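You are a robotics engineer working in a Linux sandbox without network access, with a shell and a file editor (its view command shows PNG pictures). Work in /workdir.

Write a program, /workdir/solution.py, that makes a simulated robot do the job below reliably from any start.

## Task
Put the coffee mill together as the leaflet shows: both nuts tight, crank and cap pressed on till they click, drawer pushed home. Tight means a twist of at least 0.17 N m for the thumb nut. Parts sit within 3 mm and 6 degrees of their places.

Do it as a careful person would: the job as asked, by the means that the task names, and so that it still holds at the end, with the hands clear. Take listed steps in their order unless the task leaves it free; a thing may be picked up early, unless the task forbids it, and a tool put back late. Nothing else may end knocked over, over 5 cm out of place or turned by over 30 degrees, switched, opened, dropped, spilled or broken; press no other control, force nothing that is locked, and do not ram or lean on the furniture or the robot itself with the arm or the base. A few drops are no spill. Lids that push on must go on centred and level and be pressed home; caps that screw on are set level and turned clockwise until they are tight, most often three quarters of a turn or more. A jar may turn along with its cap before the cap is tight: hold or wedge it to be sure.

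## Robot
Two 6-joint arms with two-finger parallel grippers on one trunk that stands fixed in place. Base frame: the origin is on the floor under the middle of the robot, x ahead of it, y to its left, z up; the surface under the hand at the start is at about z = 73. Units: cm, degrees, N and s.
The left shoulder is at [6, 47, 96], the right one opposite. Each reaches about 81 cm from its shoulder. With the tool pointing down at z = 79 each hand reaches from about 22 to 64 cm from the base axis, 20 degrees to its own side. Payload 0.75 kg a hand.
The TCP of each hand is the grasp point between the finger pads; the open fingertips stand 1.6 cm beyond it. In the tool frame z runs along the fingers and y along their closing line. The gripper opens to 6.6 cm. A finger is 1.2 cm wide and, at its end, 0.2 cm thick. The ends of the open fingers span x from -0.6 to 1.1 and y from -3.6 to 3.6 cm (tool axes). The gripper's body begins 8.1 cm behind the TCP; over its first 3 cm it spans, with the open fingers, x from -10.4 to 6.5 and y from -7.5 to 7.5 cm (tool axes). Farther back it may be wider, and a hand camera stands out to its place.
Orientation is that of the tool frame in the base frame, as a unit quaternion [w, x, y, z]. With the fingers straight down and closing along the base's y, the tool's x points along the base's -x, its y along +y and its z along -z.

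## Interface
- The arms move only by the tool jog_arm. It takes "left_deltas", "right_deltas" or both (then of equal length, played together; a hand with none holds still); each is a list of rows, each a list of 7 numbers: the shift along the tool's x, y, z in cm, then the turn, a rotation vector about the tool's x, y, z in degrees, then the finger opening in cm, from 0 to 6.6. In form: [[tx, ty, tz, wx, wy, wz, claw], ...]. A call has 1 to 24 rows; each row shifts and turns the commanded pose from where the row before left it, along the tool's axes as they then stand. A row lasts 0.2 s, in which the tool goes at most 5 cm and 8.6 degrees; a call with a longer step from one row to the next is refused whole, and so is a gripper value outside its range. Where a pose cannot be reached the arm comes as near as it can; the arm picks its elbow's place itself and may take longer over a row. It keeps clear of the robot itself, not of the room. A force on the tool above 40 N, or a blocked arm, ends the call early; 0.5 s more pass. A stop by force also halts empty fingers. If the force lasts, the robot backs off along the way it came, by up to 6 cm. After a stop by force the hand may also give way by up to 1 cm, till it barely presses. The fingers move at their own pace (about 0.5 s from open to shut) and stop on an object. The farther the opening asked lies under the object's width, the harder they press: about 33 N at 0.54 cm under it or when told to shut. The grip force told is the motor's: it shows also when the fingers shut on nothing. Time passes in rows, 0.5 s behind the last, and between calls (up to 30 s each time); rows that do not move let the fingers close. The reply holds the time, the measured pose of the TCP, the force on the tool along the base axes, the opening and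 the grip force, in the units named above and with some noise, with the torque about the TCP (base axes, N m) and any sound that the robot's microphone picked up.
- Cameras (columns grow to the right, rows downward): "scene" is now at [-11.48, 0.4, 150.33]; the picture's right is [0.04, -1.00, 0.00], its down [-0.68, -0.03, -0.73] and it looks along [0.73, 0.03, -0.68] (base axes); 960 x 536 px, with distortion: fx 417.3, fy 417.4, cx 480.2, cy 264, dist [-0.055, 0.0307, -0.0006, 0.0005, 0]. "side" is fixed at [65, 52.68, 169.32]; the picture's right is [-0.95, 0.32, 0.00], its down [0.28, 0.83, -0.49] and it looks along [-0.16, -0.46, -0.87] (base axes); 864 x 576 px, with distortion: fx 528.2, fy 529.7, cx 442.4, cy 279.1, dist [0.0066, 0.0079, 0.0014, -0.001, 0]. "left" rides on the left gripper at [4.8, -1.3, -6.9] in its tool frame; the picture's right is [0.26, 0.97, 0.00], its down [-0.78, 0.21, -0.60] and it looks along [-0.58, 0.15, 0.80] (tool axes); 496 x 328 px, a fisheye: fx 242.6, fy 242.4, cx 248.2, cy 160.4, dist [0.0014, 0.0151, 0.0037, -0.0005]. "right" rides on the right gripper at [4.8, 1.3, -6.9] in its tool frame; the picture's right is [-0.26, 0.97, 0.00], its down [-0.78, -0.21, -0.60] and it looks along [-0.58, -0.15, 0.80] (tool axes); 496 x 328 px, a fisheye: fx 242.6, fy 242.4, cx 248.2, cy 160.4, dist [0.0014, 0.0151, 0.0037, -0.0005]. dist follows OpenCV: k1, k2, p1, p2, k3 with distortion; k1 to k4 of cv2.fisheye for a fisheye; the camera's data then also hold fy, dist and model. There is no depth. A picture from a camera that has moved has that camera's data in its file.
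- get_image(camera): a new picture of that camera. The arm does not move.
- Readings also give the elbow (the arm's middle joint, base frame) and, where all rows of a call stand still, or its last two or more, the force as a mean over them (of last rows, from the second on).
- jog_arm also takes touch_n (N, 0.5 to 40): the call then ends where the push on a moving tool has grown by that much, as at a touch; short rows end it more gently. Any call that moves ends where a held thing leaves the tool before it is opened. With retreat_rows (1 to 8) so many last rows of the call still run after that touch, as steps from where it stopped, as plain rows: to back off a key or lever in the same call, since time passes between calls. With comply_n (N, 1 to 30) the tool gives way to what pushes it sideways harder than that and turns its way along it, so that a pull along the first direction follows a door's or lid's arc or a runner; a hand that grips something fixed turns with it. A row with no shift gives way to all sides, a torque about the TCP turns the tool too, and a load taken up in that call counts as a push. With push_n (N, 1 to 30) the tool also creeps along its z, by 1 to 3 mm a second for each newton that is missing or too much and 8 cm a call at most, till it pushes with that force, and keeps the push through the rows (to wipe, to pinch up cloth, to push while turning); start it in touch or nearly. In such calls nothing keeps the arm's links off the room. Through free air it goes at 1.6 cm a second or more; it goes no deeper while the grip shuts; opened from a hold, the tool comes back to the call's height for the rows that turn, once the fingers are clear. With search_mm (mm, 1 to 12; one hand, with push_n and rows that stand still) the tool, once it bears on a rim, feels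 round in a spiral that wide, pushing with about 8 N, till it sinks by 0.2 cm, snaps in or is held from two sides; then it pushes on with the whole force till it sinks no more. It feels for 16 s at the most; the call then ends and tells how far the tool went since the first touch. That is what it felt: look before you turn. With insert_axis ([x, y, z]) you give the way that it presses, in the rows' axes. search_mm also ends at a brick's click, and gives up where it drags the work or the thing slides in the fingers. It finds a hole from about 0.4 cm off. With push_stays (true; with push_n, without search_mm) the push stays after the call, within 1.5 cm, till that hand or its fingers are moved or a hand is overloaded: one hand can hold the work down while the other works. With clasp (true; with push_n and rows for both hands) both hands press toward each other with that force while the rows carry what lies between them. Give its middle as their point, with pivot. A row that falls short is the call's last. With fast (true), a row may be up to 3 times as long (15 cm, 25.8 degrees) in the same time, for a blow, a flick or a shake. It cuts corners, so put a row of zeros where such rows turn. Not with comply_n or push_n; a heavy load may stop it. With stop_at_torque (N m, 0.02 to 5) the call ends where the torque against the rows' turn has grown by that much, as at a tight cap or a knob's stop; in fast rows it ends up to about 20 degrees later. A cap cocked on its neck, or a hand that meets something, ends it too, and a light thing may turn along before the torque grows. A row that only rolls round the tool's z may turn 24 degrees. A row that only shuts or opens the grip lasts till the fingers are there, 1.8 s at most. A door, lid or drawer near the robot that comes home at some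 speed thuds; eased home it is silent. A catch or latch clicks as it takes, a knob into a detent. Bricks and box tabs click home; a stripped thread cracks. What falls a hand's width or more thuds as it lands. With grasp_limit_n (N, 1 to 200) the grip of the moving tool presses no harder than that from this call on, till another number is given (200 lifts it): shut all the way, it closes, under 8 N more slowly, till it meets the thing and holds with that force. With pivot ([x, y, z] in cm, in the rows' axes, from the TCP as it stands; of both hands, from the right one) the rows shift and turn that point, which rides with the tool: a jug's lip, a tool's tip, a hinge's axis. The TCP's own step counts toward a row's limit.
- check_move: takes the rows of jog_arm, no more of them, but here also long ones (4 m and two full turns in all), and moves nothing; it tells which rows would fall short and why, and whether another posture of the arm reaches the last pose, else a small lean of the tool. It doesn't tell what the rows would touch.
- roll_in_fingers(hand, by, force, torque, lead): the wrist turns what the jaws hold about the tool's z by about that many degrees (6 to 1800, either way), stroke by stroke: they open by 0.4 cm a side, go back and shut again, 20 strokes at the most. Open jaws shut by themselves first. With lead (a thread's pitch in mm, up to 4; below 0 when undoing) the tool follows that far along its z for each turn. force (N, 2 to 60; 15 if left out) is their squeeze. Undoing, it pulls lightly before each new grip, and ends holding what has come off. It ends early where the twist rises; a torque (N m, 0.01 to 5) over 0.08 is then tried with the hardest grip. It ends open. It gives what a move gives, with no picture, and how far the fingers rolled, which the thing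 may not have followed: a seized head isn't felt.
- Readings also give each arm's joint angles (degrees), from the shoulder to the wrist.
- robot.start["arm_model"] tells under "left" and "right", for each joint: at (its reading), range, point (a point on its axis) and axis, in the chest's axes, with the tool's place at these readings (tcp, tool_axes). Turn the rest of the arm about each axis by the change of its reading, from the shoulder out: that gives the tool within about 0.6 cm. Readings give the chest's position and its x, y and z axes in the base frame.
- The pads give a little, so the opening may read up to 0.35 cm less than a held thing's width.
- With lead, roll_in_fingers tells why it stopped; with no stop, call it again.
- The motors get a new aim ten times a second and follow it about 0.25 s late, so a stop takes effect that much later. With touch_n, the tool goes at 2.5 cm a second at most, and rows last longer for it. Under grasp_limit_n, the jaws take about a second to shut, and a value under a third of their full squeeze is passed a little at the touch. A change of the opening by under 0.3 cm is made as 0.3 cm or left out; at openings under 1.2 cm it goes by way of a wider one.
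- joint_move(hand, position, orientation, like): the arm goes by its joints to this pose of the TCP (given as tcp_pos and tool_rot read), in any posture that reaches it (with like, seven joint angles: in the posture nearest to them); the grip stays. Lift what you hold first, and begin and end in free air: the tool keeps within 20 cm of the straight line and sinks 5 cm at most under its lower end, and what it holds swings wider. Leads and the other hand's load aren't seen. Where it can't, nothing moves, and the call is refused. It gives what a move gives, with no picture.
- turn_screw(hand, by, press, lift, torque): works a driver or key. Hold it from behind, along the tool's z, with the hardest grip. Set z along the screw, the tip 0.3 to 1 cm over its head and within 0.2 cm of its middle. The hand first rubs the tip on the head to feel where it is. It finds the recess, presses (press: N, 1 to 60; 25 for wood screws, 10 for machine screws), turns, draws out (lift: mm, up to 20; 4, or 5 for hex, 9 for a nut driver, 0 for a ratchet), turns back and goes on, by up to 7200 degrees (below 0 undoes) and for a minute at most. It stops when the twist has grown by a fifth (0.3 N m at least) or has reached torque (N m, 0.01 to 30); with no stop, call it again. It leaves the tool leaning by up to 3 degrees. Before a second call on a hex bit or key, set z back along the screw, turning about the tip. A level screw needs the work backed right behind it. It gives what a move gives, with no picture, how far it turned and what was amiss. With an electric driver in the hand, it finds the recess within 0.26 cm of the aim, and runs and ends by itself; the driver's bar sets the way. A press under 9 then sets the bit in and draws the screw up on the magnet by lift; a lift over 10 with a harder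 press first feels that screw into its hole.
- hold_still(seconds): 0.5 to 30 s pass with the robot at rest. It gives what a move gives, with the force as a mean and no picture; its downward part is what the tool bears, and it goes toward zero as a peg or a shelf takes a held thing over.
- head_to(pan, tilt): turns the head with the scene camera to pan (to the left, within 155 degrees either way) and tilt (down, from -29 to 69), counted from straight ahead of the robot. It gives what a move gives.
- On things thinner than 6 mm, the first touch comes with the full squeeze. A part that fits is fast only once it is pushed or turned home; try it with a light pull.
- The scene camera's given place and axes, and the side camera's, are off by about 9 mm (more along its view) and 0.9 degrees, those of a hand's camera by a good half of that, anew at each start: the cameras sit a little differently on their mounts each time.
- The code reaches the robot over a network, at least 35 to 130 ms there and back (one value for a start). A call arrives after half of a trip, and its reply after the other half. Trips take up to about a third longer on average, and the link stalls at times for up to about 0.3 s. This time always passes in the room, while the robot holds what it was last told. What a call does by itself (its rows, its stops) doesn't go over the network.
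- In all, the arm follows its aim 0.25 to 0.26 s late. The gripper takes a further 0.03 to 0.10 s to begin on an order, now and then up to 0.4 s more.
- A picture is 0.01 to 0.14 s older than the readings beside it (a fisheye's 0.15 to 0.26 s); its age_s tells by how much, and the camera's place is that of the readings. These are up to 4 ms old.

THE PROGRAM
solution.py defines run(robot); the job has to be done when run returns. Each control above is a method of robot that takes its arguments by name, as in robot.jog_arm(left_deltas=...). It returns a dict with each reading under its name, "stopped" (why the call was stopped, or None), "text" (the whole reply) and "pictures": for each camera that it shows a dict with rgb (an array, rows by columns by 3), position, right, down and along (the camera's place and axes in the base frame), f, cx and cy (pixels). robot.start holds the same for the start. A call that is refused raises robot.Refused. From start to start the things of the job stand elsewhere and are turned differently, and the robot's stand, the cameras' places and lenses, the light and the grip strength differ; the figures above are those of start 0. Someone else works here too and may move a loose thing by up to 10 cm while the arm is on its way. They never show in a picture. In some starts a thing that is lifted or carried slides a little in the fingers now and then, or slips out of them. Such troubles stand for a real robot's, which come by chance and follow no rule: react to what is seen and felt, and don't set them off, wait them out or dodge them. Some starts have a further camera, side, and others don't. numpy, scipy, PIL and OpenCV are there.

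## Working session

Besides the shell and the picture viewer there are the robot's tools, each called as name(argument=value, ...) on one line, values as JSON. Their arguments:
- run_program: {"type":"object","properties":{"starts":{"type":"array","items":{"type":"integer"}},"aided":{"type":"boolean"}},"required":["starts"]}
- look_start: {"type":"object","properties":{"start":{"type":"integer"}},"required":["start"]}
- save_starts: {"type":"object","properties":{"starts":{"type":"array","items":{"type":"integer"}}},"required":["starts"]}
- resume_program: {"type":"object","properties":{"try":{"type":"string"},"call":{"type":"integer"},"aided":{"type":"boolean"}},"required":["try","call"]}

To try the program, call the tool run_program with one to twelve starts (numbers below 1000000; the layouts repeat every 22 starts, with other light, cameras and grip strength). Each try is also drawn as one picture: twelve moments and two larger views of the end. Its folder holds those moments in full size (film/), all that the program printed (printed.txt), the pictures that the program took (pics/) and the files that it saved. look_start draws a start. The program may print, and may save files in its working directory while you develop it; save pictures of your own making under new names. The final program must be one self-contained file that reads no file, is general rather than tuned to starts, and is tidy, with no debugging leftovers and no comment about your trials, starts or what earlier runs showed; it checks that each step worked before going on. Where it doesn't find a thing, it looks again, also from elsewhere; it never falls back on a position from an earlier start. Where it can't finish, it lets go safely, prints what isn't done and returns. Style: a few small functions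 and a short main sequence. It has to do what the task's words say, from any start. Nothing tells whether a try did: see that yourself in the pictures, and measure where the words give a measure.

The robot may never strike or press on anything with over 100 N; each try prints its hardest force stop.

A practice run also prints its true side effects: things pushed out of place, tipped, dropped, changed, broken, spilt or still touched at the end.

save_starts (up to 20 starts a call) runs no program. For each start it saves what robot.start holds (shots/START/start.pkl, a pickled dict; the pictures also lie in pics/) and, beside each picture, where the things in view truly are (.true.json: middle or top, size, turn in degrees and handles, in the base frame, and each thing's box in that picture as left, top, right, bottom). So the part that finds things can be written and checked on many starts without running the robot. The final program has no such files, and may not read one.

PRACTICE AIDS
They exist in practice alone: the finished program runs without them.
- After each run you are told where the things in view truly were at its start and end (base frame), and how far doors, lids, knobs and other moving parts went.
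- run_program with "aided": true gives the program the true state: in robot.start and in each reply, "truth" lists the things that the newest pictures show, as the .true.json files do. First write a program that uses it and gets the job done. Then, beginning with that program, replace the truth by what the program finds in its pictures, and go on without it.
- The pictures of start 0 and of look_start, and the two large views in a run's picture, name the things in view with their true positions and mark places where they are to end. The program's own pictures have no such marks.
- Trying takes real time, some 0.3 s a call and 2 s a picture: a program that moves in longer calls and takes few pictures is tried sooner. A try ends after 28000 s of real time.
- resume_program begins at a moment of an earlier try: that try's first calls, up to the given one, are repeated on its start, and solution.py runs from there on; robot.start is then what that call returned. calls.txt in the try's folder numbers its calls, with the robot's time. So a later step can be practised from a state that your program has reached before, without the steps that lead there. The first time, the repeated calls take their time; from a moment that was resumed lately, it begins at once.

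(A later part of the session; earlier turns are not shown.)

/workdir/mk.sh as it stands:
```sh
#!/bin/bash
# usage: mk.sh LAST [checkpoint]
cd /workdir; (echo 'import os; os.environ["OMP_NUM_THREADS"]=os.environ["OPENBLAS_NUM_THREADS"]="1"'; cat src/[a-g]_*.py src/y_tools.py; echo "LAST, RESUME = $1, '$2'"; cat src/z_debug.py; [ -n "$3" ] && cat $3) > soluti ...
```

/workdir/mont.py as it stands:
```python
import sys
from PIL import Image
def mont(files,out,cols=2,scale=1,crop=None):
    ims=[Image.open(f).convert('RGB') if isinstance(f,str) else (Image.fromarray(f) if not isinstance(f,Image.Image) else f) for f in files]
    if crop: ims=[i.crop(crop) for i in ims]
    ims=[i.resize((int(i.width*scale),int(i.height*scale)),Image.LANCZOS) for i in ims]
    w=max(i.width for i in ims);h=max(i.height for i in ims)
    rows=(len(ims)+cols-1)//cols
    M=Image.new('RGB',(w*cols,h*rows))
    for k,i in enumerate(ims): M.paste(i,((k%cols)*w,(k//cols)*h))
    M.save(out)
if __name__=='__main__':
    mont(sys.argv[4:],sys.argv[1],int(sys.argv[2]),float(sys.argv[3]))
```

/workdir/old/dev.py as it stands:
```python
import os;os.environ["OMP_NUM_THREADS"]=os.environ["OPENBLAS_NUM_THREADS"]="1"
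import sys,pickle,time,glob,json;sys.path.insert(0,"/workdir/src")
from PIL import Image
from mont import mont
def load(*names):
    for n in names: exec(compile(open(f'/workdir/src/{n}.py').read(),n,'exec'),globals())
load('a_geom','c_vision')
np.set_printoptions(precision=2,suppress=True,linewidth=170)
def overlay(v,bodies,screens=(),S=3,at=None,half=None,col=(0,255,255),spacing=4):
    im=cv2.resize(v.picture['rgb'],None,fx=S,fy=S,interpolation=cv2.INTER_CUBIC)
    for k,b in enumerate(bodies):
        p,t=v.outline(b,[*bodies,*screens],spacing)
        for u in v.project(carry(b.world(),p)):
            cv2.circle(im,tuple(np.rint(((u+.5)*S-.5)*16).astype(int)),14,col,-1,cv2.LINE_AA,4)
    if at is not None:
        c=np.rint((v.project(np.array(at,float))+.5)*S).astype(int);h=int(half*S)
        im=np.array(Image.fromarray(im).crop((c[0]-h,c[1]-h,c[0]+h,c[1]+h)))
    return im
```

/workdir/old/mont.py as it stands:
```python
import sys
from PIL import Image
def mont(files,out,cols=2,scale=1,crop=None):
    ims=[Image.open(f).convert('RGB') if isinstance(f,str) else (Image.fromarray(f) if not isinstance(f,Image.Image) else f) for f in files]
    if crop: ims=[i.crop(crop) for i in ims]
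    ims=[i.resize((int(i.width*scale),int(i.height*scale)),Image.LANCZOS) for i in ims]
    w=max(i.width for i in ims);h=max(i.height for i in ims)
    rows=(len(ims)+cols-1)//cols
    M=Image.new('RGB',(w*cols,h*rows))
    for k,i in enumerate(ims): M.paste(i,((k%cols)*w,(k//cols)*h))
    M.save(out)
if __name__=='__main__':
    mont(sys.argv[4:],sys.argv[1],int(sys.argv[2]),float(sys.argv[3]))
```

```bash
cd /workdir; cat src/g_job.py src/y_tools.py src/z_debug.py; cat lg.sh; cat dev.py
```

```text
# ---------------------------------------------------------------- handling one part


def is_holding(arm, width):
    return -0.55 < arm.gap - width < 0.35


def pick(bench, arm, part, grasp, hand):
    """Takes the part with this grasp and lifts it."""
    held, width = inv(part.world()) @ hand, part.kind.widths[grasp]
    arm.grip(opening(width))
    back = -3.5 * axis_z(hand) + 1.5 * Z
    bench.travel(arm, arm.joints_for(shift(back + 1.5 * Z) @ hand))
    views = list(part.views)
    for away, reach in ((back, 20), (1.1 * Z, 10)):
        arm.move_straight(shift(away) @ arm.corrected(part.world() @ held))
        views.append(bench.snap(arm))
        poses = [part.pose, recentre(views[-1], part, reach)]
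        if best_fit([(views[-1], part.loosen((0.3, 2)))], part, poses, (6, 4, 3, 2)) < 0.3:
            raise Trouble(f"the {part.kind.name} is not where it was")
        arm.hand.pose, part.pose = part.anchor @ inv(part.pose) @ arm.hand.pose, part.anchor
        fit([(view, part.loosen((1, 2))) for view in views], (3, 2, 2))
    hand = arm.corrected(part.world() @ held)
    if not arm.ease(hand, tolerance=0.15, give=0.5):
        arm.relax()
    if norm(place(hand) - arm.position()) < 0.5:
        arm.grip(0)
    if not is_holding(arm, width):
        arm.grip(opening(width))
        arm.withdraw(4 * Z)
        raise Trouble(f"the fingers missed the {part.kind.name}")
    part.pose, part.parent, arm.load, arm.width = inv(arm.hand.pose) @ part.world(), arm.hand, part, width
    pinch = carry(part.pose @ held, np.zeros(3))
    part.pose = shift(-pinch[1] * Y) @ part.pose
    arm.withdraw(4 * Z)
    part.held_support = 0.55
    study_load(bench, arm)


def study_load(bench, arm):
    """Checks that the load is still in the fingers and sees how it sits there, even if it has slid."""
    part = arm.load
    if not is_holding(arm, arm.width):
        raise Trouble(f"the {part.kind.name} slipped out of the fingers")
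    view, was = bench.snap(arm), part.pose
    support = fit([(view, part.loosen((0.2, 0.1, 0.2, 1.5, 3, 1.5)))], (6, 4, 3, 2))
    seen, pivot = part.pose, shift(Z)
    if support < 0.8 * part.held_support:
        slid = [shift([x, 0, z]) @ pivot @ spin(Y, a) @ inv(pivot) @ was
                for x, z, a in itertools.product((-0.7, 0, 0.7), (-0.4, 0.3, 1), (-12, 0, 12))]
        if best_fit([(view, part.loosen((1, 0.1, 1, 2, 15, 2)))], part, slid, (12, 8, 6, 4)) < support + 0.05:
            part.pose = seen
    part.held_support = max(support, part.support)
    return view


def release(arm, away):
    part = arm.load
    part.pose, part.parent, arm.load = part.world(), None, None
    part.loosen(None)
    arm.relax()
    arm.grip(opening(arm.width))
    arm.withdraw(away)


def hand_for(bench, arm, pose, shifts):
    """The best hand pose that puts the load at pose, or at one that is as good."""
    part = arm.load
    hands = pose @ part.kind.turns @ inv(part.pose)
    costs = bench.hand_costs(arm, hands, opening(arm.width), shifts, bench.things(but=part) + bench.furniture, -0.3)
    if costs.min() == np.inf:
        raise Trouble(f"the {part.kind.name} sits badly in the fingers")
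    return hands[costs.argmin()]


def set_down(bench, arm, pose):
    hand = hand_for(bench, arm, pose, [0.4 * Z, 3 * Z])
    bench.travel(arm, arm.joints_for(shift(4 * Z) @ hand))
    arm.move_straight(shift(Z) @ hand)
    arm.ease(shift(-0.5 * Z) @ hand, tolerance=0.1, pace=0.25, give=0.3)
    release(arm, 4 * Z)


def fetch(bench, kind, seat):
    """Gets a part of this kind into a hand that can seat it, by way of the table if need be."""
    for _ in range(5):
        part = locate(bench, kind)
        goal = bench.mill.world() @ seat
        arm, grasp, hand, pose = bench.plan(part, goal)
        make_way(bench, arm)
        pick(bench, arm, part, grasp, hand)
        if pose is goal:
            return arm
        set_down(bench, arm, pose)
    raise Trouble(f"the {kind.name} would not come to lie right")


def make_way(bench, arm):
    bench.park(bench.other(arm))


# ---------------------------------------------------------------- putting a part in its place


def watch(bench, arm, point):
    """Posts the other hand so that its camera sees point past the front of this hand's fingers, or a drawer from above."""
    other, ahead = bench.other(arm), np.cross(arm.hand.pose[:3, 1], Z)
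    ahead = bearing(ahead * np.sign(ahead @ axis_z(arm.hand.pose)))
    azimuth = min((ahead + 110, ahead - 110), key=lambda a: abs(wrap(a - bearing(point - other.shoulder))))
    other.grip(WIDE_OPEN)
    q = bench.viewpoint(other, point, *((0, 65) if arm.load.kind is DRAWER else (azimuth, 15)), 14)
    if q is not None:
        bench.travel(other, q)


def track(bench, views, *bodies):
    """Fits the box, which may have slid, the parts on it, which have some play, and these bodies to the views."""
    bench.mill.loosen((0.2, 0.2, 0.01, 0.01, 0.01, 1))
    for part in bench.seated():
        part.loosen((0.04, 0.04, 0.02, 1, 1, 1) if part.kind is SPINDLE else (0.06, 0.06, 0.02, 0.3, 0.3, 1)).anchor = part.seat
    fit(itertools.product(views, [bench.mill, *bench.seated(), *bodies]), (6, 4, 4, 3, 2, 2))
    for body in (bench.mill, *bench.seated()):
        body.loosen(None)


def measure(bench, arm, seat, gate=0.0):
    """Sees from both hands how the load stands to its seat.

    Returns the seat by the arm's readings, lined up with the spindle as it leans at the gate, and the distance left.
    """
    part = arm.load
    views = [study_load(bench, arm), bench.snap(bench.other(arm))]
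    track(bench, views, part.loosen((0.15, 0.05, 0.15, 1, 2, 1)))
    left = (place(inv(bench.mill.world()) @ part.world()) - place(seat)) @ part.kind.way
    if gate and place(seat)[2] + gate > 12:
        seat = shift(carry(bench.seated()[0].pose, (place(seat)[2] + gate - BOX_TOP) * Z) * [1, 1, 0]) @ seat
    return arm.corrected(bench.mill.world() @ seat), left


def pass_gate(bench, arm, seat, gate):
    """Lines the load up before a narrow place and takes it through, feeling for the way where it catches.

    A load that goes in level is brought in from a little above.
    """
    part, way = arm.load, bench.mill.world()[:3, :3] @ arm.load.kind.way
    level = part.kind is DRAWER
    hover, near, through = [shift((gate + ahead) * way + level * rise * Z) for ahead, rise in ((1.2, 0.7), (0.35, 0.3), (-0.5, -0.1))]
    goal = bench.mill.world() @ seat
    watch(bench, arm, place(goal) + gate * way)
    for attempt in range(5):
        if attempt or norm(place(hover @ goal) - place(part.world())) > 1.5:
            arm.move_straight(hover @ goal @ inv(part.pose))
        arm.ease(near @ measure(bench, arm, seat, gate)[0], part.pose, way, 0.07)
        aside = shift(level * (0, 0.12, -0.12, 0.22, -0.22)[attempt] * np.cross(way, Z))
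        free = arm.ease(aside @ through @ measure(bench, arm, seat, gate)[0], part.pose, way, 0.06, 0.2)
        goal, left = measure(bench, arm, seat, gate)
        if left > gate - 0.3 and not (free or level):
            arm.push(-way, 6, 3, search_mm=4)
            arm.relax()
            goal, left = measure(bench, arm, seat, gate)
        if left < gate - 0.25:
            return
    raise Trouble(f"the {part.kind.name} would not go on")


def insert(bench, arm, seat):
    """Takes the load through its gates and on to its seat. Returns that seat, turned as the part is."""
    part, kind = arm.load, arm.load.kind
    way = bench.mill.world()[:3, :3] @ kind.way
    hand = hand_for(bench, arm, bench.mill.world() @ seat, seating_shifts(kind))
    seat = inv(bench.mill.world()) @ hand @ part.pose
    bench.travel(arm, arm.joints_for(shift((kind.gates[0] + 3) * way + (kind is DRAWER) * Z) @ hand))
    for gate in kind.gates:
        pass_gate(bench, arm, seat, gate)
    goal, left = measure(bench, arm, seat)
    for _ in range(8):
        arm.ease(shift(max(left - 3, -0.3) * way) @ goal, part.pose, way, 0.15, give=0.6)
        goal, left = measure(bench, arm, seat)
        if left < 0.6:
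            return seat
    raise Trouble(f"the {kind.name} stuck on its way to its place")


def press_home(bench, arm, seat):
    """Presses the crank or the cap on until it clicks."""
    part = arm.load
    for _ in range(3):
        if arm.press(part.pose, Z, 36):
            return
        arm.ease(measure(bench, arm, seat)[0], part.pose, give=0.3)
    raise Trouble(f"the {part.kind.name} did not click")


def push_home(bench, arm):
    """Pushes the drawer against its stop while the other hand holds the box."""
    holder = bench.other(arm)
    hold_down(bench, holder, *arm.balls(arm.q, WIDE_OPEN))
    arm.press(arm.load.pose, bench.mill.world()[:3, :3] @ DRAWER.way, 12, 5)
    holder.withdraw(4 * Z)


def leave(bench, arm, seat):
    """Lets go of the load and makes sure that it then sits in its place."""
    part = arm.load
    release(arm, 4 * Z)
    part.pose, part.parent = seat, bench.mill
    track(bench, [bench.snap(hand) for hand in bench.arms], part.loosen((0.2, 2)))
    miss = difference(part.pose, seat)
    log('  left', part.kind.name, miss, 'sup %.2f' % part.support, part.points, true_local(part.kind.name))
    if part.support < 0.25 or norm(miss[:3]) > 0.45 or norm(miss[3:5]) > 6:
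        raise Trouble(f"the {part.kind.name} does not sit in its place")
    return part.loosen(None)


# ---------------------------------------------------------------- screwing a nut down


def swing(bench, arm, nut, seat):
    """The best clockwise run of grasps round the nut, in the frame of its seat, and its merit."""
    angles = np.arange(360, 0, -SWING_STEP)
    grasps = shift(1.15 * Z) @ spin(Y, 180 + np.r_[-60:-23:2, 24:61:2]) @ shift((0.5 - FINGERTIP) * Z)
    grasps = spin(Z, angles) @ grasps[:, None]
    bodies = bench.things(but=nut) + bench.furniture
    costs = bench.hand_costs(arm, bench.mill.world() @ seat @ grasps.reshape(-1, 4, 4), NUT_OPENING, [0 * Z, 0.8 * Z], bodies)
    costs = np.tile(costs.reshape(len(grasps), -1), 2)
    merits = np.array([[count / (1 + (np.max(costs[:, first:first + count + 1], axis=1) / 2) ** 3)
                        for first in range(len(angles))] for count in range(17)])
    count, first, lean = np.unravel_index(merits.argmax(), merits.shape)
    return np.roll(grasps[lean], -first, 0)[:count + 1], merits.max()


def hold_down(bench, arm, others, sizes):
    """Presses the box onto the board with the shut fingers, keeping clear of these balls."""
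    count, draw = 3000, bench.random.uniform
    spots = np.c_[draw(-4.9, 4.9, (count, 2)), np.full(count, BOX_TOP + 0.5)]
    spots = carry(bench.mill.world(), spots)
    turns = aim(bearing(spots - arm.shoulder) + draw(-50, 50, count), draw(15, 60, count), draw(-180, 180, count))
    hands = shift(spots) @ turns @ shift(-FINGERTIP * Z)
    costs = bench.hand_costs(arm, hands, 0, [0 * Z, 4 * Z], bench.things() + bench.furniture)
    costs[distances(spots, bench.seated()) < 1.3] = np.inf
    for i in np.flatnonzero(costs < np.inf):
        centres, radii = arm.balls(arm.joints_for(hands[i]), 0)
        costs[i] += 3 * np.exp(-((cdist(centres, others) - sizes).min(1) - radii).min() / 2)
    if costs.min() > 5:
        raise Trouble("there is no room to hold the box")
    hand = hands[costs.argmin()]
    arm.grip(0)
    bench.travel(arm, arm.joints_for(shift(4 * Z) @ hand))
    arm.move_straight(shift(0.5 * Z) @ hand)
    arm.ease(shift(-Z) @ hand, give=0.5)
    arm.push(-Z, 20, push_stays=True)


def screw_down(bench, nut, seat):
    """Turns the nut stroke by stroke, while the other hand holds the box, until the twist shows that it is tight."""
    arm, (grasps, _) = max(((arm, swing(bench, arm, nut, seat)) for arm in bench.arms), key=lambda option: option[1][1])
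    holder, hands = bench.other(arm), bench.mill.world() @ seat @ grasps
    centres, radii = arm.balls(arm.joints_for(hands[::2]), NUT_OPENING)
    bench.park(arm)
    hold_down(bench, holder, centres.reshape(-1, 3), np.tile(radii, len(centres)))
    arm.grip(NUT_OPENING)
    bench.travel(arm, arm.joints_for(shift(4 * Z) @ hands[0]))
    arm.move_straight(shift(1.5 * Z) @ hands[0])
    twists, tight = [], False
    while not tight and len(twists) * SWING_STEP * (len(grasps) - 1) < 10 * 360:
        if len(twists) % 5 == 0:
            track(bench, [bench.snap(arm)], nut.loosen((0.02, 0.02, 0.15, 0.1, 0.1, 0.1)))
            height = np.clip((place(nut.pose) - place(seat))[2], 0, THREAD)
            hands = arm.corrected(bench.mill.world() @ shift(height * Z) @ seat) @ grasps
        if norm(place(hands[0]) - arm.position()) > 0.25:
            arm.ease(hands[0], tolerance=0.15)
        arm.follow(arm.joints_for(hands[1:]), 20, claw=0)
        twists.append(arm.reply[arm.side + "_torque"][2])
        arm.follow(arm.joints_for(hands[-2::-1]), 20, claw=NUT_OPENING)
        tight = height < 0.4 and np.sum(np.array(twists[-5:]) - np.percentile(twists, 30) > TIGHT) >= 3
    for hand in (arm, holder):
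        hand.withdraw(4 * Z)
    if not tight:
        raise Trouble("the thumb nut did not come tight")


NUT_OPENING, SWING_STEP, TIGHT = 3.4, 8, 0.2


def build_in(bench, kind, seat):
    """Fetches a part of this kind, puts it in its place and makes it fast."""
    arm = fetch(bench, kind, seat)
    seat = insert(bench, arm, seat)
    if kind in (CRANK, CAP):
        press_home(bench, arm, seat)
    if kind is DRAWER:
        push_home(bench, arm)
    part = leave(bench, arm, seat)
    if kind is NUT:
        seat = shift(place(seat) - THREAD * Z)
        part.pose = shift(THREAD * Z) @ seat
        screw_down(bench, part, seat)
    part.seat = seat


KINDS = {k.name: k for k, _ in STEPS}
def overlay(v,bodies,S=3,at=None,half=None,col=(0,255,255),spacing=4):
    from PIL import Image
    im=cv2.resize(v.picture['rgb'],None,fx=S,fy=S,interpolation=cv2.INTER_CUBIC)
    for k,b in enumerate(bodies):
        p,t=v.outline(b,spacing)
        for u in v.project(carry(b.world(),p)):
            cv2.circle(im,tuple(np.rint(((u+.5)*S-.5)*16).astype(int)),12,col,-1,cv2.LINE_AA,4)
    if at is not None:
        c=np.rint((v.project(np.array(at,float))+.5)*S).astype(int);h=int(half*S)
        im=np.array(Image.fromarray(im).crop((c[0]-h,c[1]-h,c[0]+h,c[1]+h)))
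    return im
def true_mill(truth):
    t=[t for t in truth if t['name']=='mill box'][0];return shift([t['centre'][0],t['centre'][1],74.5])@spin(Z,t['yaw']+90)
def true_poses(t,F):
    """candidate poses of a truth entry, the most likely first"""
    k=KINDS[t['name']];mid=shift(-k.shape.middle);c=shift(t['centre']);yaw=t['yaw']+(180 if k is DRAWER else 0)*0
    if t['tilt'] in (0,180): Ts=[c@spin(Z,yaw+a)@spin(X,t['tilt'])@mid for a in ((0,180) if k is DRAWER else (0,))];return Ts
    if k is CRANK and t['tilt']>60: Ts=[c@spin(Z,yaw)@spin(Y,a)@spin(X,s*t['tilt'])@mid for s in(1,-1) for a in range(-15,16,3)]
    elif t['tilt']>80: Ts=[c@spin(Z,yaw+a)@spin(X,t['tilt'])@mid for a in range(0,360,15)]
    else: Ts=[c@spin(Z,a)@spin(X,t['tilt'])@spin(Z,yaw+b-a)@mid for a in range(0,360,10) for b in ((0,180) if k is DRAWER else (0,))]
    G=[Body(BOARD,F),Body(Shape(SURROUNDS.solids[0]),F)];pts=np.r_[k.shape.corners,k.shape.edges(99*Z+X,.3)[0]]
    def pen(T):
        d=np.array([distances(carry(T,pts),[g]).min() for g in G]);return abs(d.min())+(.3*abs(d.max()) if t['tilt']<80 else 0)
    return sorted(Ts,key=pen)


import os, pickle, time, traceback
from PIL import Image
np.set_printoptions(precision=2, suppress=True, linewidth=200)
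LOGF = open('log.txt', 'w')
T0 = time.time()
def log(*a):
    print('%4d %4.0f' % (Spy.count, time.time() - T0), *a, file=LOGF, flush=True)
class Spy:
    count = 0; truth = {}; pic = 0; rows = []
    def __init__(s, robot):
        s.robot, s.start, s.Refused = robot, robot.start, robot.Refused
        s.see(robot.start)
    def see(s, d):
        if d.get('truth'):
            Spy.last = d['truth']
            for name in {t['name'] for t in d['truth']}:
                ts = [t for t in d['truth'] if t['name'] == name]
                if name != 'thumb nut' or len(ts) == 2 or name not in Spy.truth: Spy.truth[name] = ts
    def __getattr__(s, name):
        f = getattr(s.robot, name)
        def call(**k):
            d = f(**k); Spy.count += 1; s.see(d)
            if name == 'jog_arm':
                side = 'left' if 'left_deltas' in k else 'right'; rows = k[side + '_deltas']
                Spy.rows.append((side, rows, {a: b for a, b in k.items() if 'deltas' not in a}, {a: b for a, b in d.items() if a.startswith(side) or a in ('stopped', 'time_s')}))
                extra = {a: b for a, b in d.items() if b and a not in ('text', 'truth', 'pictures', 'time_s') and not a.startswith(('left', 'right', 'chest', 'head'))}
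                odd = [l for l in d['text'].split('\n') if l and not l.startswith(('left', 'right', 'chest', 'head', 'time_s', 'stops so far'))]
                opts = {a: b for a, b in k.items() if 'deltas' not in a}
                log('   jog', side[0], len(rows), 'claw', round(rows[-1][6], 2), opts or '', 'pos', d[side + '_tcp_pos'], 'F', d[side + '_ft_force'], 'M', d[side + '_torque'], 'gap', d[side + '_finger_gap'], d[side + '_finger_force'], '!!' + str(odd) if odd else '')
            elif name == 'get_image': Spy.pic += 1
            return d
        return call
def traced(f, show=lambda *a, **k: ''):
    def g(*a, **k):
        log('>', f.__name__, show(*a, **k))
        return f(*a, **k)
    g.__name__ = f.__name__
    return g
def shot(tag, views, bodies, at, half=90):
    ims = [overlay(v, bodies, S=3, at=at, half=half) for v in views]
    Image.fromarray(np.concatenate(ims, 1)).save('o_%04d_%s.jpg' % (Spy.count, tag), quality=85)
def pose_text(T): return '%s tilt %.1f@%.0f yaw %.1f' % (place(T), angle_between(axis_z(T), Z), bearing(axis_z(T)), bearing(T[:, 0]))
def true_local(name):
    M = true_mill(Spy.truth['mill box'])
    return [carry(inv(M), np.array(t['centre'])).round(1).tolist() + [t['tilt']] for t in Spy.truth.get(name, [])]
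_track = track
def track(bench, views, *bodies):
    _track(bench, views, *bodies); bench.views = views
_measure = measure
def measure(bench, arm, seat, gate=0):
    r = _measure(bench, arm, seat, gate); p = arm.load; M = inv(bench.mill.world())
    log('  measure', p.kind.name, 'off', difference(arm.hand.anchor @ p.pose, r[0]), 'sup %.2f box %.2f' % (p.support, bench.mill.support), 'lean', *[turn_of(s.pose @ inv(s.seat))[:2] for s in bench.seated()[:1]], 'mill', difference(bench.mill.pose, np.eye(4))[[0, 1, 5]], 'true', min(true_local(p.kind.name), key=lambda t: norm(t[:3] - place(seat))), 'est', carry(M, p.centre()))
    shot('measure', bench.views, [bench.mill, p] + bench.seated(), place(p.world()))
    return r
def nut_report(bench, arm, nut, seat, view, height):
    t = min(Spy.truth['thumb nut'], key=lambda t: norm(t['centre'] - nut.centre())); b = Spy.truth['mill box'][0]
    log('  nut height %.2f sup %.2f' % (height, nut.support), 'true', t['centre'], t['yaw'], t['tilt'], 'box', b['centre'], b['yaw'], 'mill', difference(bench.mill.pose, np.eye(4))[[0, 1, 5]])
    shot('nut', [view], [bench.mill] + bench.seated(), nut.centre())
_study = study_load
def study_load(bench, arm):
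    v = _study(bench, arm); p = arm.load
    log('  study', p.kind.name, 'sup %.2f' % p.support, 'moved', difference(p.pose, p.anchor), 'gap', arm.gap)
    shot('study', [v], [p], p.centre(), 110); return v
_snap = Bench.snap
def snap(self, arm):
    self.view = _snap(self, arm); return self.view
Bench.snap = snap
_ease = Arm.ease
def ease(self, goal, *a, **k):
    tip = a[0] if a else np.eye(4); c = Spy.count; e = place(goal) - place(self.hand.anchor @ tip); ok = _ease(self, goal, *a, **k); log('  eased', ok, Spy.count - c, e, 'left', difference(goal, self.hand.anchor @ tip)); return ok
Arm.ease = ease
_follow = Arm.follow
def follow(self, path, *a, **k):
    r = _follow(self, path, *a, **k); log('  followed', self.side, 'q', self.q.round(0), 'miss', path[-1] - self.q, place(self.pose_at(path[-1])) - self.position()); return r
Arm.follow = follow
pick = traced(pick, lambda b, arm, part, g, hand: '%s %s tilt %.0f az %.0f %s depth %.2f' % (arm.side, part.kind.name, angle_between(axis_z(hand), -Z), bearing(axis_z(hand)), '^' if hand[2, 0] > 0 else 'v', part.kind.depths[g]))
set_down, insert, release, hold_down = map(traced, (set_down, insert, release, hold_down)); pass_gate = traced(pass_gate, lambda b, a, s, g: g)

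def locate(bench, kind):
    part = min([p for p in bench.parts if p.kind is kind and p.seat is None], key=lambda p: -p.centre()[1])
    t = min(Spy.truth[kind.name], key=lambda t: norm(t['centre'] - part.centre())); part.pose = bench.board.pose @ inv(Spy.F) @ true_poses(t, Spy.F)[0]
    arm = min(bench.arms, key=lambda a: norm(a.shoulder - part.centre()))
    make_way(bench, arm); arm.grip(WIDE_OPEN)
    az = bearing(part.centre() - arm.shoulder)
    views = [v for v in (bench.look(arm, part.centre(), az + d, e, 11 + kind.shape.radius) for d, e in ((-40, 55), (40, 50))) if v]
    t = min(Spy.truth[kind.name], key=lambda t: norm(t['centre'] - part.centre()))
    D = bench.board.pose @ inv(Spy.F); poses = [D @ T for T in true_poses(t, Spy.F)[:8]]; res = []
    for part.pose in poses:
        part.loosen((0.3, 4)); res.append((fit([(v, part) for v in views]), part.pose))
    part.pose = max(res, key=lambda r: r[0])[1]; part.loosen((0.3, 4)); s = fit([(v, part) for v in views], (3, 2, 2))
    log('  locate', kind.name, 'sup %.2f' % s, pose_text(part.pose), 'err', carry(inv(D), part.centre()) - t['centre'], 'true tilt', t['tilt'], [difference(v.camera.parent.pose, v.camera.parent.anchor) for v in views])
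    shot('locate', views, [part], part.centre(), 70); part.views = views
    return part

_screw = screw_down
def screw_down(bench, nut, seat):
    if SCREW(): _screw(bench, nut, seat)
def SCREW(): return True
def checkpoint(bench, step):
    keep = [a.robot for a in bench.arms]
    for o in (bench, *bench.arms): o.robot = None
    bench.view = bench.views = None
    for a in bench.arms: a.reply = None
    for p in bench.parts: p.views = []; p.kind = p.kind.name
    pickle.dump(dict(bench=pack(bench), step=step, count=Spy.count, F=Spy.F, truth=Spy.truth), open('ck_%s.pkl' % step, 'wb'))
    for p in bench.parts: p.kind = KINDS[p.kind]
    for o in (bench, *bench.arms): o.robot = keep[0]
    log('CHECKPOINT', step, 'call', Spy.count)
def pack(b):
    return dict(mill=b.mill.pose, board=b.board.pose, parts=[(p.kind, p.pose if p.seat is None else p.seat, p.seat is not None) for p in b.parts], arms=[{k: getattr(a, k) for k in ('bias', 'tool', 'doubt', 'claw', 'sent', 'given_mount', 'mount')} for a in b.arms])
def restore(robot, path):
    D = pickle.load(open(path, 'rb')); s = D['bench']; Spy.count, Spy.F = D['count'], D['F']; Spy.truth = {**D['truth'], **Spy.truth}
    robot.start = dict(robot.start, pictures={k: dict(position=np.zeros(3), right=X, down=Y, along=Z) for k in ('left', 'right')})
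    if 'left_tcp_pos' not in robot.start: robot.start = dict(robot.hold_still(seconds=0.5), pictures=robot.start['pictures'])
    b = Bench(robot); b.mill.pose = s['mill']; b.board.pose = s['board']
    for a, d in zip(b.arms, s['arms']): a.__dict__.update(d); a.read(robot.start)
    for k, T, seated in sorted(s['parts'], key=lambda r: r[0] != 'burr spindle'):
        p = Part(KINDS[k], T); b.parts.append(p)
        if seated: p.parent = b.mill; p.pose = p.seat = min(p.kind.seats, key=lambda S: norm(place(S) - place(T))) if p.kind is not NUT else T
    return b, D['step']

def run(robot):
    robot = Spy(robot)
    try:
        if RESUME and robot.start.get('time_s', 1) > 0: bench, first = restore(robot, RESUME)
        else:
            bench, first = Bench(robot), 0; Spy.key = Spy.truth['burr spindle'][0]['centre'][0]
            for arm in bench.arms: bench.park(arm)
            find_board(bench); Spy.F = true_mill(Spy.truth['mill box'])
            for arm in bench.arms: calibrate_camera(bench, arm); log('mount', difference(arm.mount, inv(TOOL) @ arm.given_mount))
            calibrate_arms(bench)
            for arm in bench.arms: log('bias', arm.bias, difference(arm.tool, TOOL))
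            log('mill', difference(bench.board.pose, Spy.F)); D = bench.board.pose @ inv(Spy.F)
            bench.parts = [Part(KINDS[n], D @ true_poses(t, Spy.F)[0]) for n, ts in sorted(Spy.truth.items(), key=lambda r: r[0] != 'burr spindle') if n in KINDS for t in ts]
        for Spy.step, (kind, i) in list(enumerate(STEPS))[first:LAST]:
            checkpoint(bench, Spy.step)
            build_in(bench, kind, kind.seats[i])
        checkpoint(bench, LAST)
    except Exception:
        log(traceback.format_exc()); print(traceback.format_exc()[-150:])
    pickle.dump((Spy.rows, {k: v for k, v in robot.start.items() if k != 'pictures'}), open('rows.pkl', 'wb'))
#!/bin/bash
# lg.sh run pattern-from [n]
grep -v "jog\|followed\|study" runs/$1/log.txt | grep -v '^  File\|^    [a-z~^]\|^     *[~^]' | sed -n "/$2/,\$p" | cut -c1-${4:-205} | head -${3:-40}
import os;os.environ["OMP_NUM_THREADS"]=os.environ["OPENBLAS_NUM_THREADS"]="1"
import sys,pickle,time,glob,json
from PIL import Image
from mont import mont
for _f in sorted(glob.glob('/workdir/src/[a-g]_*.py')): exec(compile(open(_f).read(),_f,'exec'),globals())
np.set_printoptions(precision=2,suppress=True,linewidth=170)
exec(open('/workdir/src/y_tools.py').read(),globals())
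class Fake:
    def __init__(s,n): s.start=pickle.load(open(f'/workdir/shots/{n}/start.pkl','rb'))
def truth_of(n):
    seen={}
    for f in sorted(glob.glob(f'/workdir/shots/{n}/pics/*.true.json')):
        for t in json.load(open(f))['things']: seen[(t['name'],tuple(t['centre']))]=t
    return list(seen.values())
```

```bash
cd /workdir; grep CHECKPOINT runs/028_start2/log.txt; sed -n 676,680p runs/028_start2/calls.txt; ./mk.sh 10 runs/028_start2/ck_9.pkl; grep -n "RESUME" solution.py | head -3; ls runs/028_start2 | head -30
```

```text
 453    0 CHECKPOINT 6 call 453
 531   54 CHECKPOINT 7 call 531
 613  122 CHECKPOINT 8 call 613
 678  182 CHECKPOINT 9 call 678
 755  260 CHECKPOINT 10 call 755
676 902.3 s jog_arm
677 903.7 s jog_arm
678 905.5 s jog_arm
679 911.0 s jog_arm
680 912.0 s jog_arm
1476 solution.py
1333:LAST, RESUME = 10, 'runs/028_start2/ck_9.pkl'
1460:        if RESUME and robot.start.get('time_s', 1) > 0: bench, first = restore(robot, RESUME)
calls.txt
ck_10.pkl
ck_6.pkl
ck_7.pkl
ck_8.pkl
ck_9.pkl
film
film.png
log.txt
o_0462_locate.jpg
o_0478_study.jpg
o_0485_study.jpg
o_0486_measure.jpg
o_0492_study.jpg
o_0493_measure.jpg
o_0498_study.jpg
o_0499_measure.jpg
o_0502_study.jpg
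o_0503_measure.jpg
o_0510_study.jpg
o_0511_measure.jpg
o_0518_study.jpg
o_0519_measure.jpg
o_0527_study.jpg
o_0528_measure.jpg
o_0538_locate.jpg
o_0558_study.jpg
o_0565_study.jpg
o_0566_measure.jpg
o_0575_study.jpg
```

```bash
cd /workdir; head -5 runs/029_start2/log.txt; ./mk.sh 10 /workdir/runs/028_start2/ck_9.pkl
```

```text
 678  122 CHECKPOINT 9 call 678
 679  125    jog r 24 claw 3.2  pos [32.89, -40.05, 101.82] F [7.8, 3.0, -1.8] M [0.1, -0.2, -0.02] gap 5.73 33.5 
 679  125   followed right q [ 17. -12. 111.  -3.  85.  20.] miss [-1.93 -1.32 -1.9  -0.01  0.22 -2.99] [ 0.77 -0.79  1.6 ]
 680  125    jog l 2 claw 6.6  pos [48.93, 6.12, 95.26] F [-2.6, 1.9, 1.4] M [0.01, -0.05, 0.11] gap 6.6 0.2 
 681  127    jog l 24 claw 6.6  pos [47.95, 7.07, 95.01] F [0.4, -1.7, 3.4] M [0.09, 0.2, 0.04] gap 6.6 0.0 
1476 solution.py
```

resume_program(try="028_start2", call=678, aided=true)

```text
start 2: the program ran to its end; ended at 991 s after 83 calls; force stops 0; side effects: mill drawer is still touched; picture: runs/030_start2/film.png
truly, at the start (base frame, cm): burr spindle middle [66.4, 23.8, 79.5], turned 142.0 degrees; burr ring middle [52.8, 24.7, 75.3], turned 73.0 degrees; bean hopper middle [54.5, -14.5, 77.2], turned 0.0 degrees; hopper lid middle [67.0, -23.7, 75.4], turned 80.0 degrees; setting collar middle [42.4, -12.7, 75.1], turned -35.0 degrees; grounds drawer middle [39.8, 4.0, 76.1], turned -26.0 degrees; thumb nut middle [53.2, -27.4, 75.3], turned -16.0 degrees; thumb nut middle [62.3, -29.7, 75.3], turned -167.0 degrees; mill crank middle [55.3, 38.6, 74.6], turned -14.0 degrees; spindle cap middle [49.6, -9.0, 75.4], turned -130.0 degrees; mill box middle [55.5, 0.5, 79.1], turned -90.0 degrees; coffee mill board middle [54.5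, 0.5, 73.7], turned -90.0 degrees
truly, at the end (base frame, cm): burr spindle middle [55.7, 0.2, 87.1], turned 125.0 degrees; bean hopper middle [55.7, 0.3, 84.8], turned -46.0 degrees; hopper lid middle [55.7, 0.2, 87.7], turned 98.0 degrees; setting collar middle [55.7, 0.2, 89.2], turned 2.0 degrees; grounds drawer middle [52.9, 0.2, 77.5], turned -90.0 degrees; thumb nut middle [51.3, 4.8, 83.9], turned -69.0 degrees; thumb nut middle [60.1, -4.1, 83.9], turned -169.0 degrees; mill crank middle [55.9, -3.6, 91.5], turned -87.0 degrees; spindle cap middle [55.7, 0.0, 92.1], turned -70.0 degrees; coffee mill board middle [54.5, 0.5, 73.7], turned -90.0 degrees; mill box middle [55.7, 0.3, 79.1], turned -90.0 degrees; coffee mill leaflet middle [81.7, 18.9, 86.3], turned -87.0 degrees

  File "solution.py", line 784, in travel
    raise Trouble(f"no free way for the {arm.side} arm")
<run_path>.Trouble: no free way for the right arm
```

```bash
cd /workdir; ./lg.sh 030_start2 "CHECKPOINT 9 " 80 230; tail -12 runs/030_start2/log.txt | cut -c1-200; ls runs/030_start2
```

```text
 678  155 CHECKPOINT 9 call 678
 684  161   locate grounds drawer sup 0.59 [42.56  9.64 75.18] tilt 15.2@-179 yaw -25.5 err [ 0.12  0.14 -0.1 ] true tilt 15 [array([-0.  ,  0.06,  0.03,  0.06,  0.02, -0.01]), array([ 0.  , -0.05, -0.02, -0.07, -0.  , -0.04])]
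 684  161 > pick left grounds drawer tilt 28 az 37 ^ depth 0.90
 694  168   eased True 4 [-0.16  0.15 -0.99] left [ 0.01 -0.01  0.   -0.07 -0.14 -0.04]
 697  171 > insert 
 700  175 > pass_gate 8.57
 704  177   measure grounds drawer off [-9.91 -0.2   0.68 -0.38 -0.27  0.01] sup 0.54 box 0.00 lean [0. 0.] mill [ 0.06 -0.   -0.17] true [-12.8, 0.0, 3.6, 1] est [-12.6   -0.11   3.57]
 709  180   eased True 5 [ 0.99  0.13 -0.4 ] left [ 0.04  0.03  0.06  0.07 -0.17  0.13]
 711  182   measure grounds drawer off [-9.04 -0.25  0.22 -0.17  0.06 -0.19] sup 0.51 box 0.00 lean [0. 0.] mill [ 0.06 -0.   -0.17] true [-11.9, -0.1, 3.1, 1] est [-11.72  -0.15   3.15]
 717  186   eased True 6 [ 0.97  0.19 -0.34] left [-0.05 -0.04 -0.01 -0.12 -0.2  -0.15]
 719  188   measure grounds drawer off [-7.9  -0.09  0.31 -0.33 -3.31  0.27] sup 0.57 box 0.00 lean [0. 0.] mill [ 0.06 -0.   -0.17] true [-11.0, 0.0, 2.9, 1] est [-10.68  -0.05   2.9 ]
 721  191   measure grounds drawer off [-7.9  -0.07  0.33 -0.05 -3.32  0.26] sup 0.58 box 0.00 lean [0. 0.] mill [ 0.06 -0.   -0.17] true [-11.0, 0.0, 2.9, 1] est [-10.68  -0.03   2.92]
 731  199   eased True 10 [ 3.    0.03 -0.34] left [ 0.06  0.08 -0.02  0.18 -0.01  0.19]
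 733  201   measure grounds drawer off [-5.09 -0.15 -0.12  0.73  2.35 -0.38] sup 0.48 box 0.28 lean [0. 0.] mill [ 0.01 -0.07 -0.11] true [-8.0, -0.1, 3.0, 0] est [-7.69 -0.1   3.02]
 742  210   eased False 9 [3.   0.14 0.11] left [ 0.87  0.14 -0.09  0.12 -0.04 -0.04]
 744  212   measure grounds drawer off [-3.09 -0.17  0.03 -0.79 -0.13  0.35] sup 0.47 box 0.22 lean [0. 0.] mill [ 0.07 -0.16  0.25] true [-6.1, -0.2, 3.0, 2] est [-5.78 -0.14  2.93]
 747  217   eased False 3 [ 3.    0.17 -0.03] left [ 2.77  0.06  0.07 -0.19 -0.48 -0.48]
 749  219   measure grounds drawer off [-3.03 -0.16 -0.11 -0.11  0.84  0.48] sup 0.47 box 0.20 lean [0. 0.] mill [ 0.1  -0.19  0.46] true [-5.9, -0.2, 3.0, 2] est [-5.68 -0.15  2.88]
 758  230   eased True 9 [3.   0.16 0.11] left [-0.24  0.03 -0.28  0.21  0.35 -0.02]
 760  232   measure grounds drawer off [ 0.32 -0.22  0.59  0.04 -2.53  0.18] sup 0.72 box 0.18 lean [0. 0.] mill [ 0.08 -0.14  0.15] true [-2.8, -0.1, 3.0, 1] est [-2.44 -0.24  3.24]
 760  232 > hold_down 
 761  236 Traceback (most recent call last):
<run_path>.Trouble: no free way for the right arm

  File "solution.py", line 1204, in push_home
    hold_down(bench, holder, *arm.balls(arm.q, WIDE_OPEN))
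    ~~~~~~~~~^^^^^^^^^^^^^^^^^^^^^^^^^^^^^^^^^^^^^^^^^^^^^
  File "solution.py", line 1371, in g
    return f(*a, **k)
  File "solution.py", line 1255, in hold_down
    bench.travel(arm, arm.joints_for(shift(4 * Z) @ hand))
    ~~~~~~~~~~~~^^^^^^^^^^^^^^^^^^^^^^^^^^^^^^^^^^^^^^^^^^
  File "solution.py", line 784, in travel
    raise Trouble(f"no free way for the {arm.side} arm")
<run_path>.Trouble: no free way for the right arm

calls.txt
ck_9.pkl
film
film.png
log.txt
o_0684_locate.jpg
o_0697_study.jpg
o_0703_study.jpg
o_0704_measure.jpg
o_0710_study.jpg
o_0711_measure.jpg
o_0718_study.jpg
o_0719_measure.jpg
o_0720_study.jpg
o_0721_measure.jpg
o_0732_study.jpg
o_0733_measure.jpg
o_0743_study.jpg
o_0744_measure.jpg
o_0748_study.jpg
o_0749_measure.jpg
o_0759_study.jpg
o_0760_measure.jpg
pics
printed.txt
rows.pkl
solution.py
```

View /workdir/runs/030_start2/film.png

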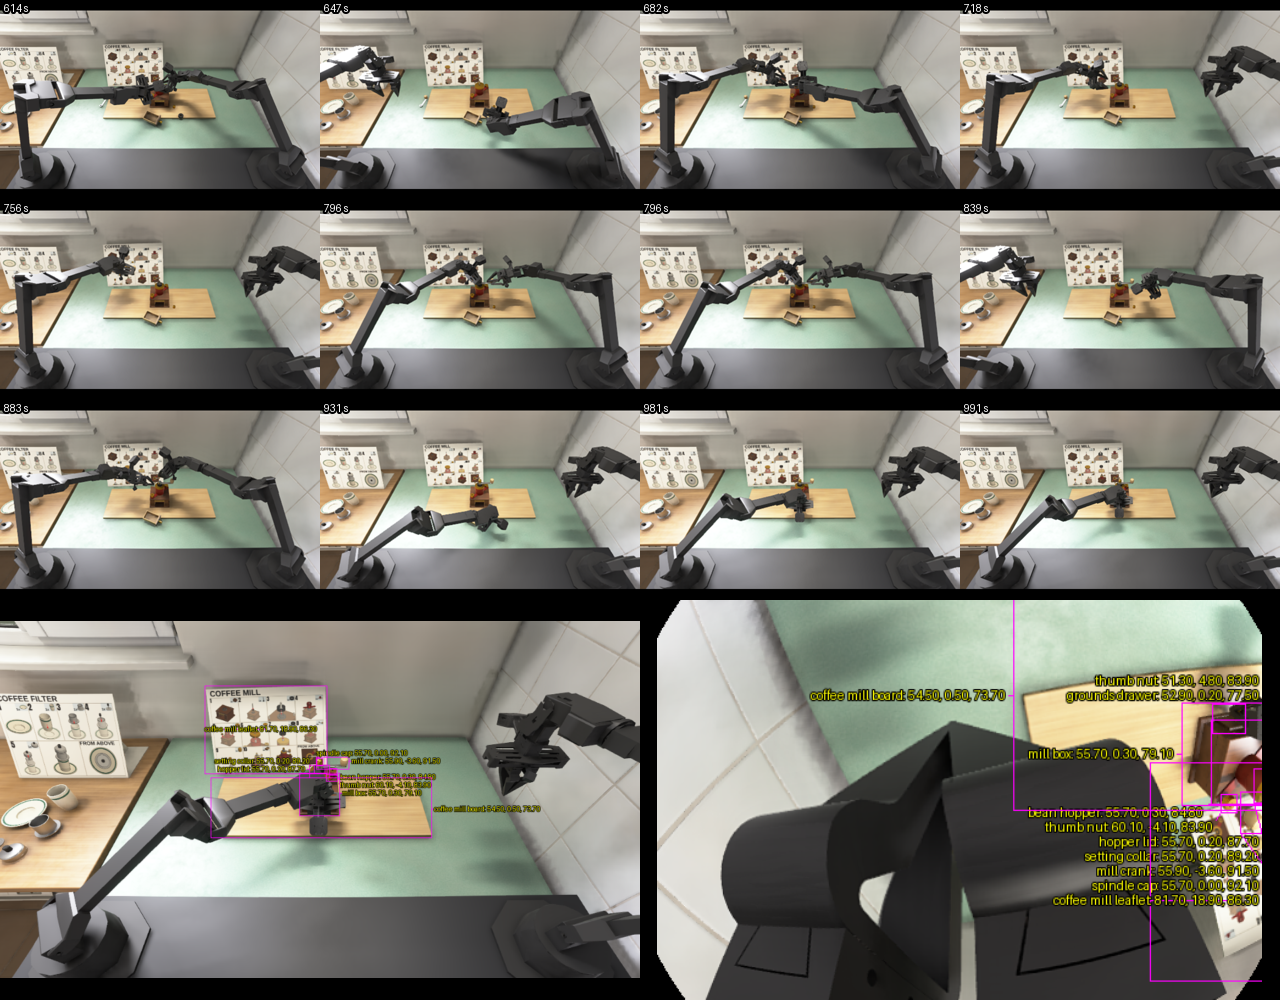

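```bash
cd /workdir; python3 mont.py /tmp/m.jpg 2 0.7 runs/030_start2/o_0704_measure.jpg runs/030_start2/o_0711_measure.jpg runs/030_start2/o_0719_measure.jpg runs/030_start2/o_0760_measure.jpg runs/030_start2/o_0703_study.jpg runs/030_start2/o_0759_study.jpg; ls runs/030_start2/pics | tail -5; grep -n "jog" runs/030_start2/log.txt | tail -32 | cut -c1-170
```

```text
806_right.png
816_left.json
816_left.png
817_right.json
817_right.png
59: 722  192    jog l 1 claw 0.0  pos [39.4, 0.26, 77.76] F [-8.1, 12.9, 2.4] M [-0.17, -0.23, -0.06] gap 1.47 32.6 
60: 723  193    jog l 1 claw 0.0  pos [39.71, 0.16, 77.79] F [-8.8, 13.2, 1.7] M [-0.11, -0.21, -0.03] gap 1.47 33.2 
61: 724  194    jog l 1 claw 0.0  pos [39.96, 0.11, 77.85] F [-8.9, 11.9, 3.4] M [-0.17, -0.21, -0.09] gap 1.47 32.9 
62: 725  195    jog l 1 claw 0.0  pos [40.39, 0.28, 77.84] F [-8.5, 13.0, 1.5] M [-0.18, -0.18, -0.1] gap 1.47 33.4 
63: 726  196    jog l 1 claw 0.0  pos [40.71, 0.23, 77.84] F [-9.7, 13.4, 2.0] M [-0.12, -0.21, -0.06] gap 1.47 33.0 
64: 727  197    jog l 1 claw 0.0  pos [40.93, 0.18, 77.86] F [-8.9, 12.9, 1.1] M [-0.21, 0.0, 0.0] gap 1.47 33.5 
65: 728  198    jog l 1 claw 0.0  pos [41.33, 0.17, 77.93] F [-8.7, 12.9, 0.9] M [-0.23, -0.04, -0.02] gap 1.47 33.5 
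66: 729  198    jog l 1 claw 0.0  pos [41.74, 0.25, 77.88] F [-4.5, 5.3, 1.2] M [0.24, 0.07, 0.04] gap 1.47 32.8 
67: 730  199    jog l 1 claw 0.0  pos [41.91, 0.12, 77.87] F [-10.3, 14.2, 1.3] M [-0.11, -0.15, -0.06] gap 1.47 32.7 
68: 731  199    jog l 1 claw 0.0  pos [42.07, 0.18, 77.91] F [-9.7, 13.0, 1.2] M [-0.14, -0.13, -0.05] gap 1.47 32.9 
72: 734  202    jog l 1 claw 0.0  pos [42.36, 0.21, 77.68] F [8.0, -14.1, -1.9] M [0.21, 0.06, 0.11] gap 1.47 32.8 
73: 735  203    jog l 1 claw 0.0  pos [42.49, 0.17, 77.56] F [0.6, -2.8, 0.1] M [0.01, 0.08, 0.05] gap 1.47 32.8 
74: 736  203    jog l 1 claw 0.0  pos [42.81, 0.14, 77.62] F [-1.8, 2.3, 1.5] M [0.13, 0.27, 0.05] gap 1.47 33.1 
75: 737  204    jog l 1 claw 0.0  pos [42.99, 0.21, 77.63] F [-10.8, 13.4, 1.2] M [-0.15, 0.03, -0.02] gap 1.47 33.3 
76: 738  206    jog l 1 claw 0.0  pos [43.29, 0.07, 77.62] F [-10.0, 13.9, 2.0] M [-0.12, -0.1, 0.03] gap 1.47 32.7 
77: 739  206    jog l 1 claw 0.0  pos [43.43, 0.02, 77.63] F [-12.4, 15.6, 3.8] M [-0.3, -0.06, 0.01] gap 1.47 33.2 
78: 740  208    jog l 1 claw 0.0  pos [43.9, -0.02, 77.63] F [1.5, -6.3, 5.4] M [0.21, 0.13, 0.24] gap 1.47 33.3 
79: 741  209    jog l 1 claw 0.0  pos [43.92, -0.0, 77.65] F [-11.7, 15.9, 4.0] M [-0.24, -0.16, 0.04] gap 1.47 33.3 
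80: 742  210    jog l 1 claw 0.0  pos [44.01, -0.01, 77.64] F [-14.0, 16.2, 5.6] M [-0.14, -0.23, 0.09] gap 1.47 32.8 
84: 745  214    jog l 1 claw 0.0  pos [44.07, -0.01, 77.65] F [-15.0, 16.9, 7.7] M [-0.19, -0.16, 0.16] gap 1.47 32.8 
85: 746  216    jog l 1 claw 0.0  pos [44.11, -0.03, 77.65] F [-17.8, 18.4, 7.3] M [-0.15, -0.16, 0.22] gap 1.47 33.4 
86: 747  217    jog l 1 claw 0.0  pos [44.19, -0.08, 77.63] F [-20.1, 20.3, 9.3] M [-0.24, -0.01, 0.23] gap 1.47 32.8 
90: 750  221    jog l 1 claw 0.0  pos [45.11, 0.17, 77.72] F [-6.3, 7.3, 3.9] M [0.18, 0.23, 0.12] gap 1.47 33.2 
91: 751  222    jog l 1 claw 0.0  pos [45.65, 0.19, 77.73] F [-11.3, 13.9, 3.7] M [-0.16, 0.01, -0.03] gap 1.47 33.2 
92: 752  223    jog l 1 claw 0.0  pos [46.03, 0.04, 77.75] F [-12.3, 14.1, 4.0] M [-0.21, -0.16, -0.07] gap 1.47 33.0 
93: 753  224    jog l 1 claw 0.0  pos [46.3, 0.0, 77.76] F [-12.9, 15.2, 5.2] M [-0.15, -0.2, -0.03] gap 1.47 32.8 
94: 754  225    jog l 1 claw 0.0  pos [46.66, 0.01, 77.76] F [-12.4, 15.5, 5.4] M [-0.18, -0.2, -0.08] gap 1.47 33.3 
95: 755  227    jog l 1 claw 0.0  pos [46.89, 0.01, 77.77] F [-14.7, 16.8, 8.7] M [-0.13, -0.17, 0.02] gap 1.47 32.7 
96: 756  228    jog l 1 claw 0.0  pos [46.96, 0.02, 77.76] F [-15.5, 17.9, 9.3] M [-0.16, -0.25, 0.05] gap 1.47 33.1 
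97: 757  229    jog l 1 claw 0.0  pos [47.1, -0.0, 77.75] F [-16.1, 18.7, 11.9] M [-0.24, -0.08, 0.07] gap 1.47 32.9 
98: 758  230    jog l 1 claw 0.0  pos [47.28, 0.02, 77.76] F [-2.4, -1.0, 10.1] M [0.17, 0.18, 0.13] gap 1.47 33.0 
103: 761  236    jog r 2 claw 0.0  pos [33.39, -40.9, 103.44] F [-0.5, 0.4, -0.1] M [-0.16, 0.2, -0.05] gap 0.0 26.0 
```

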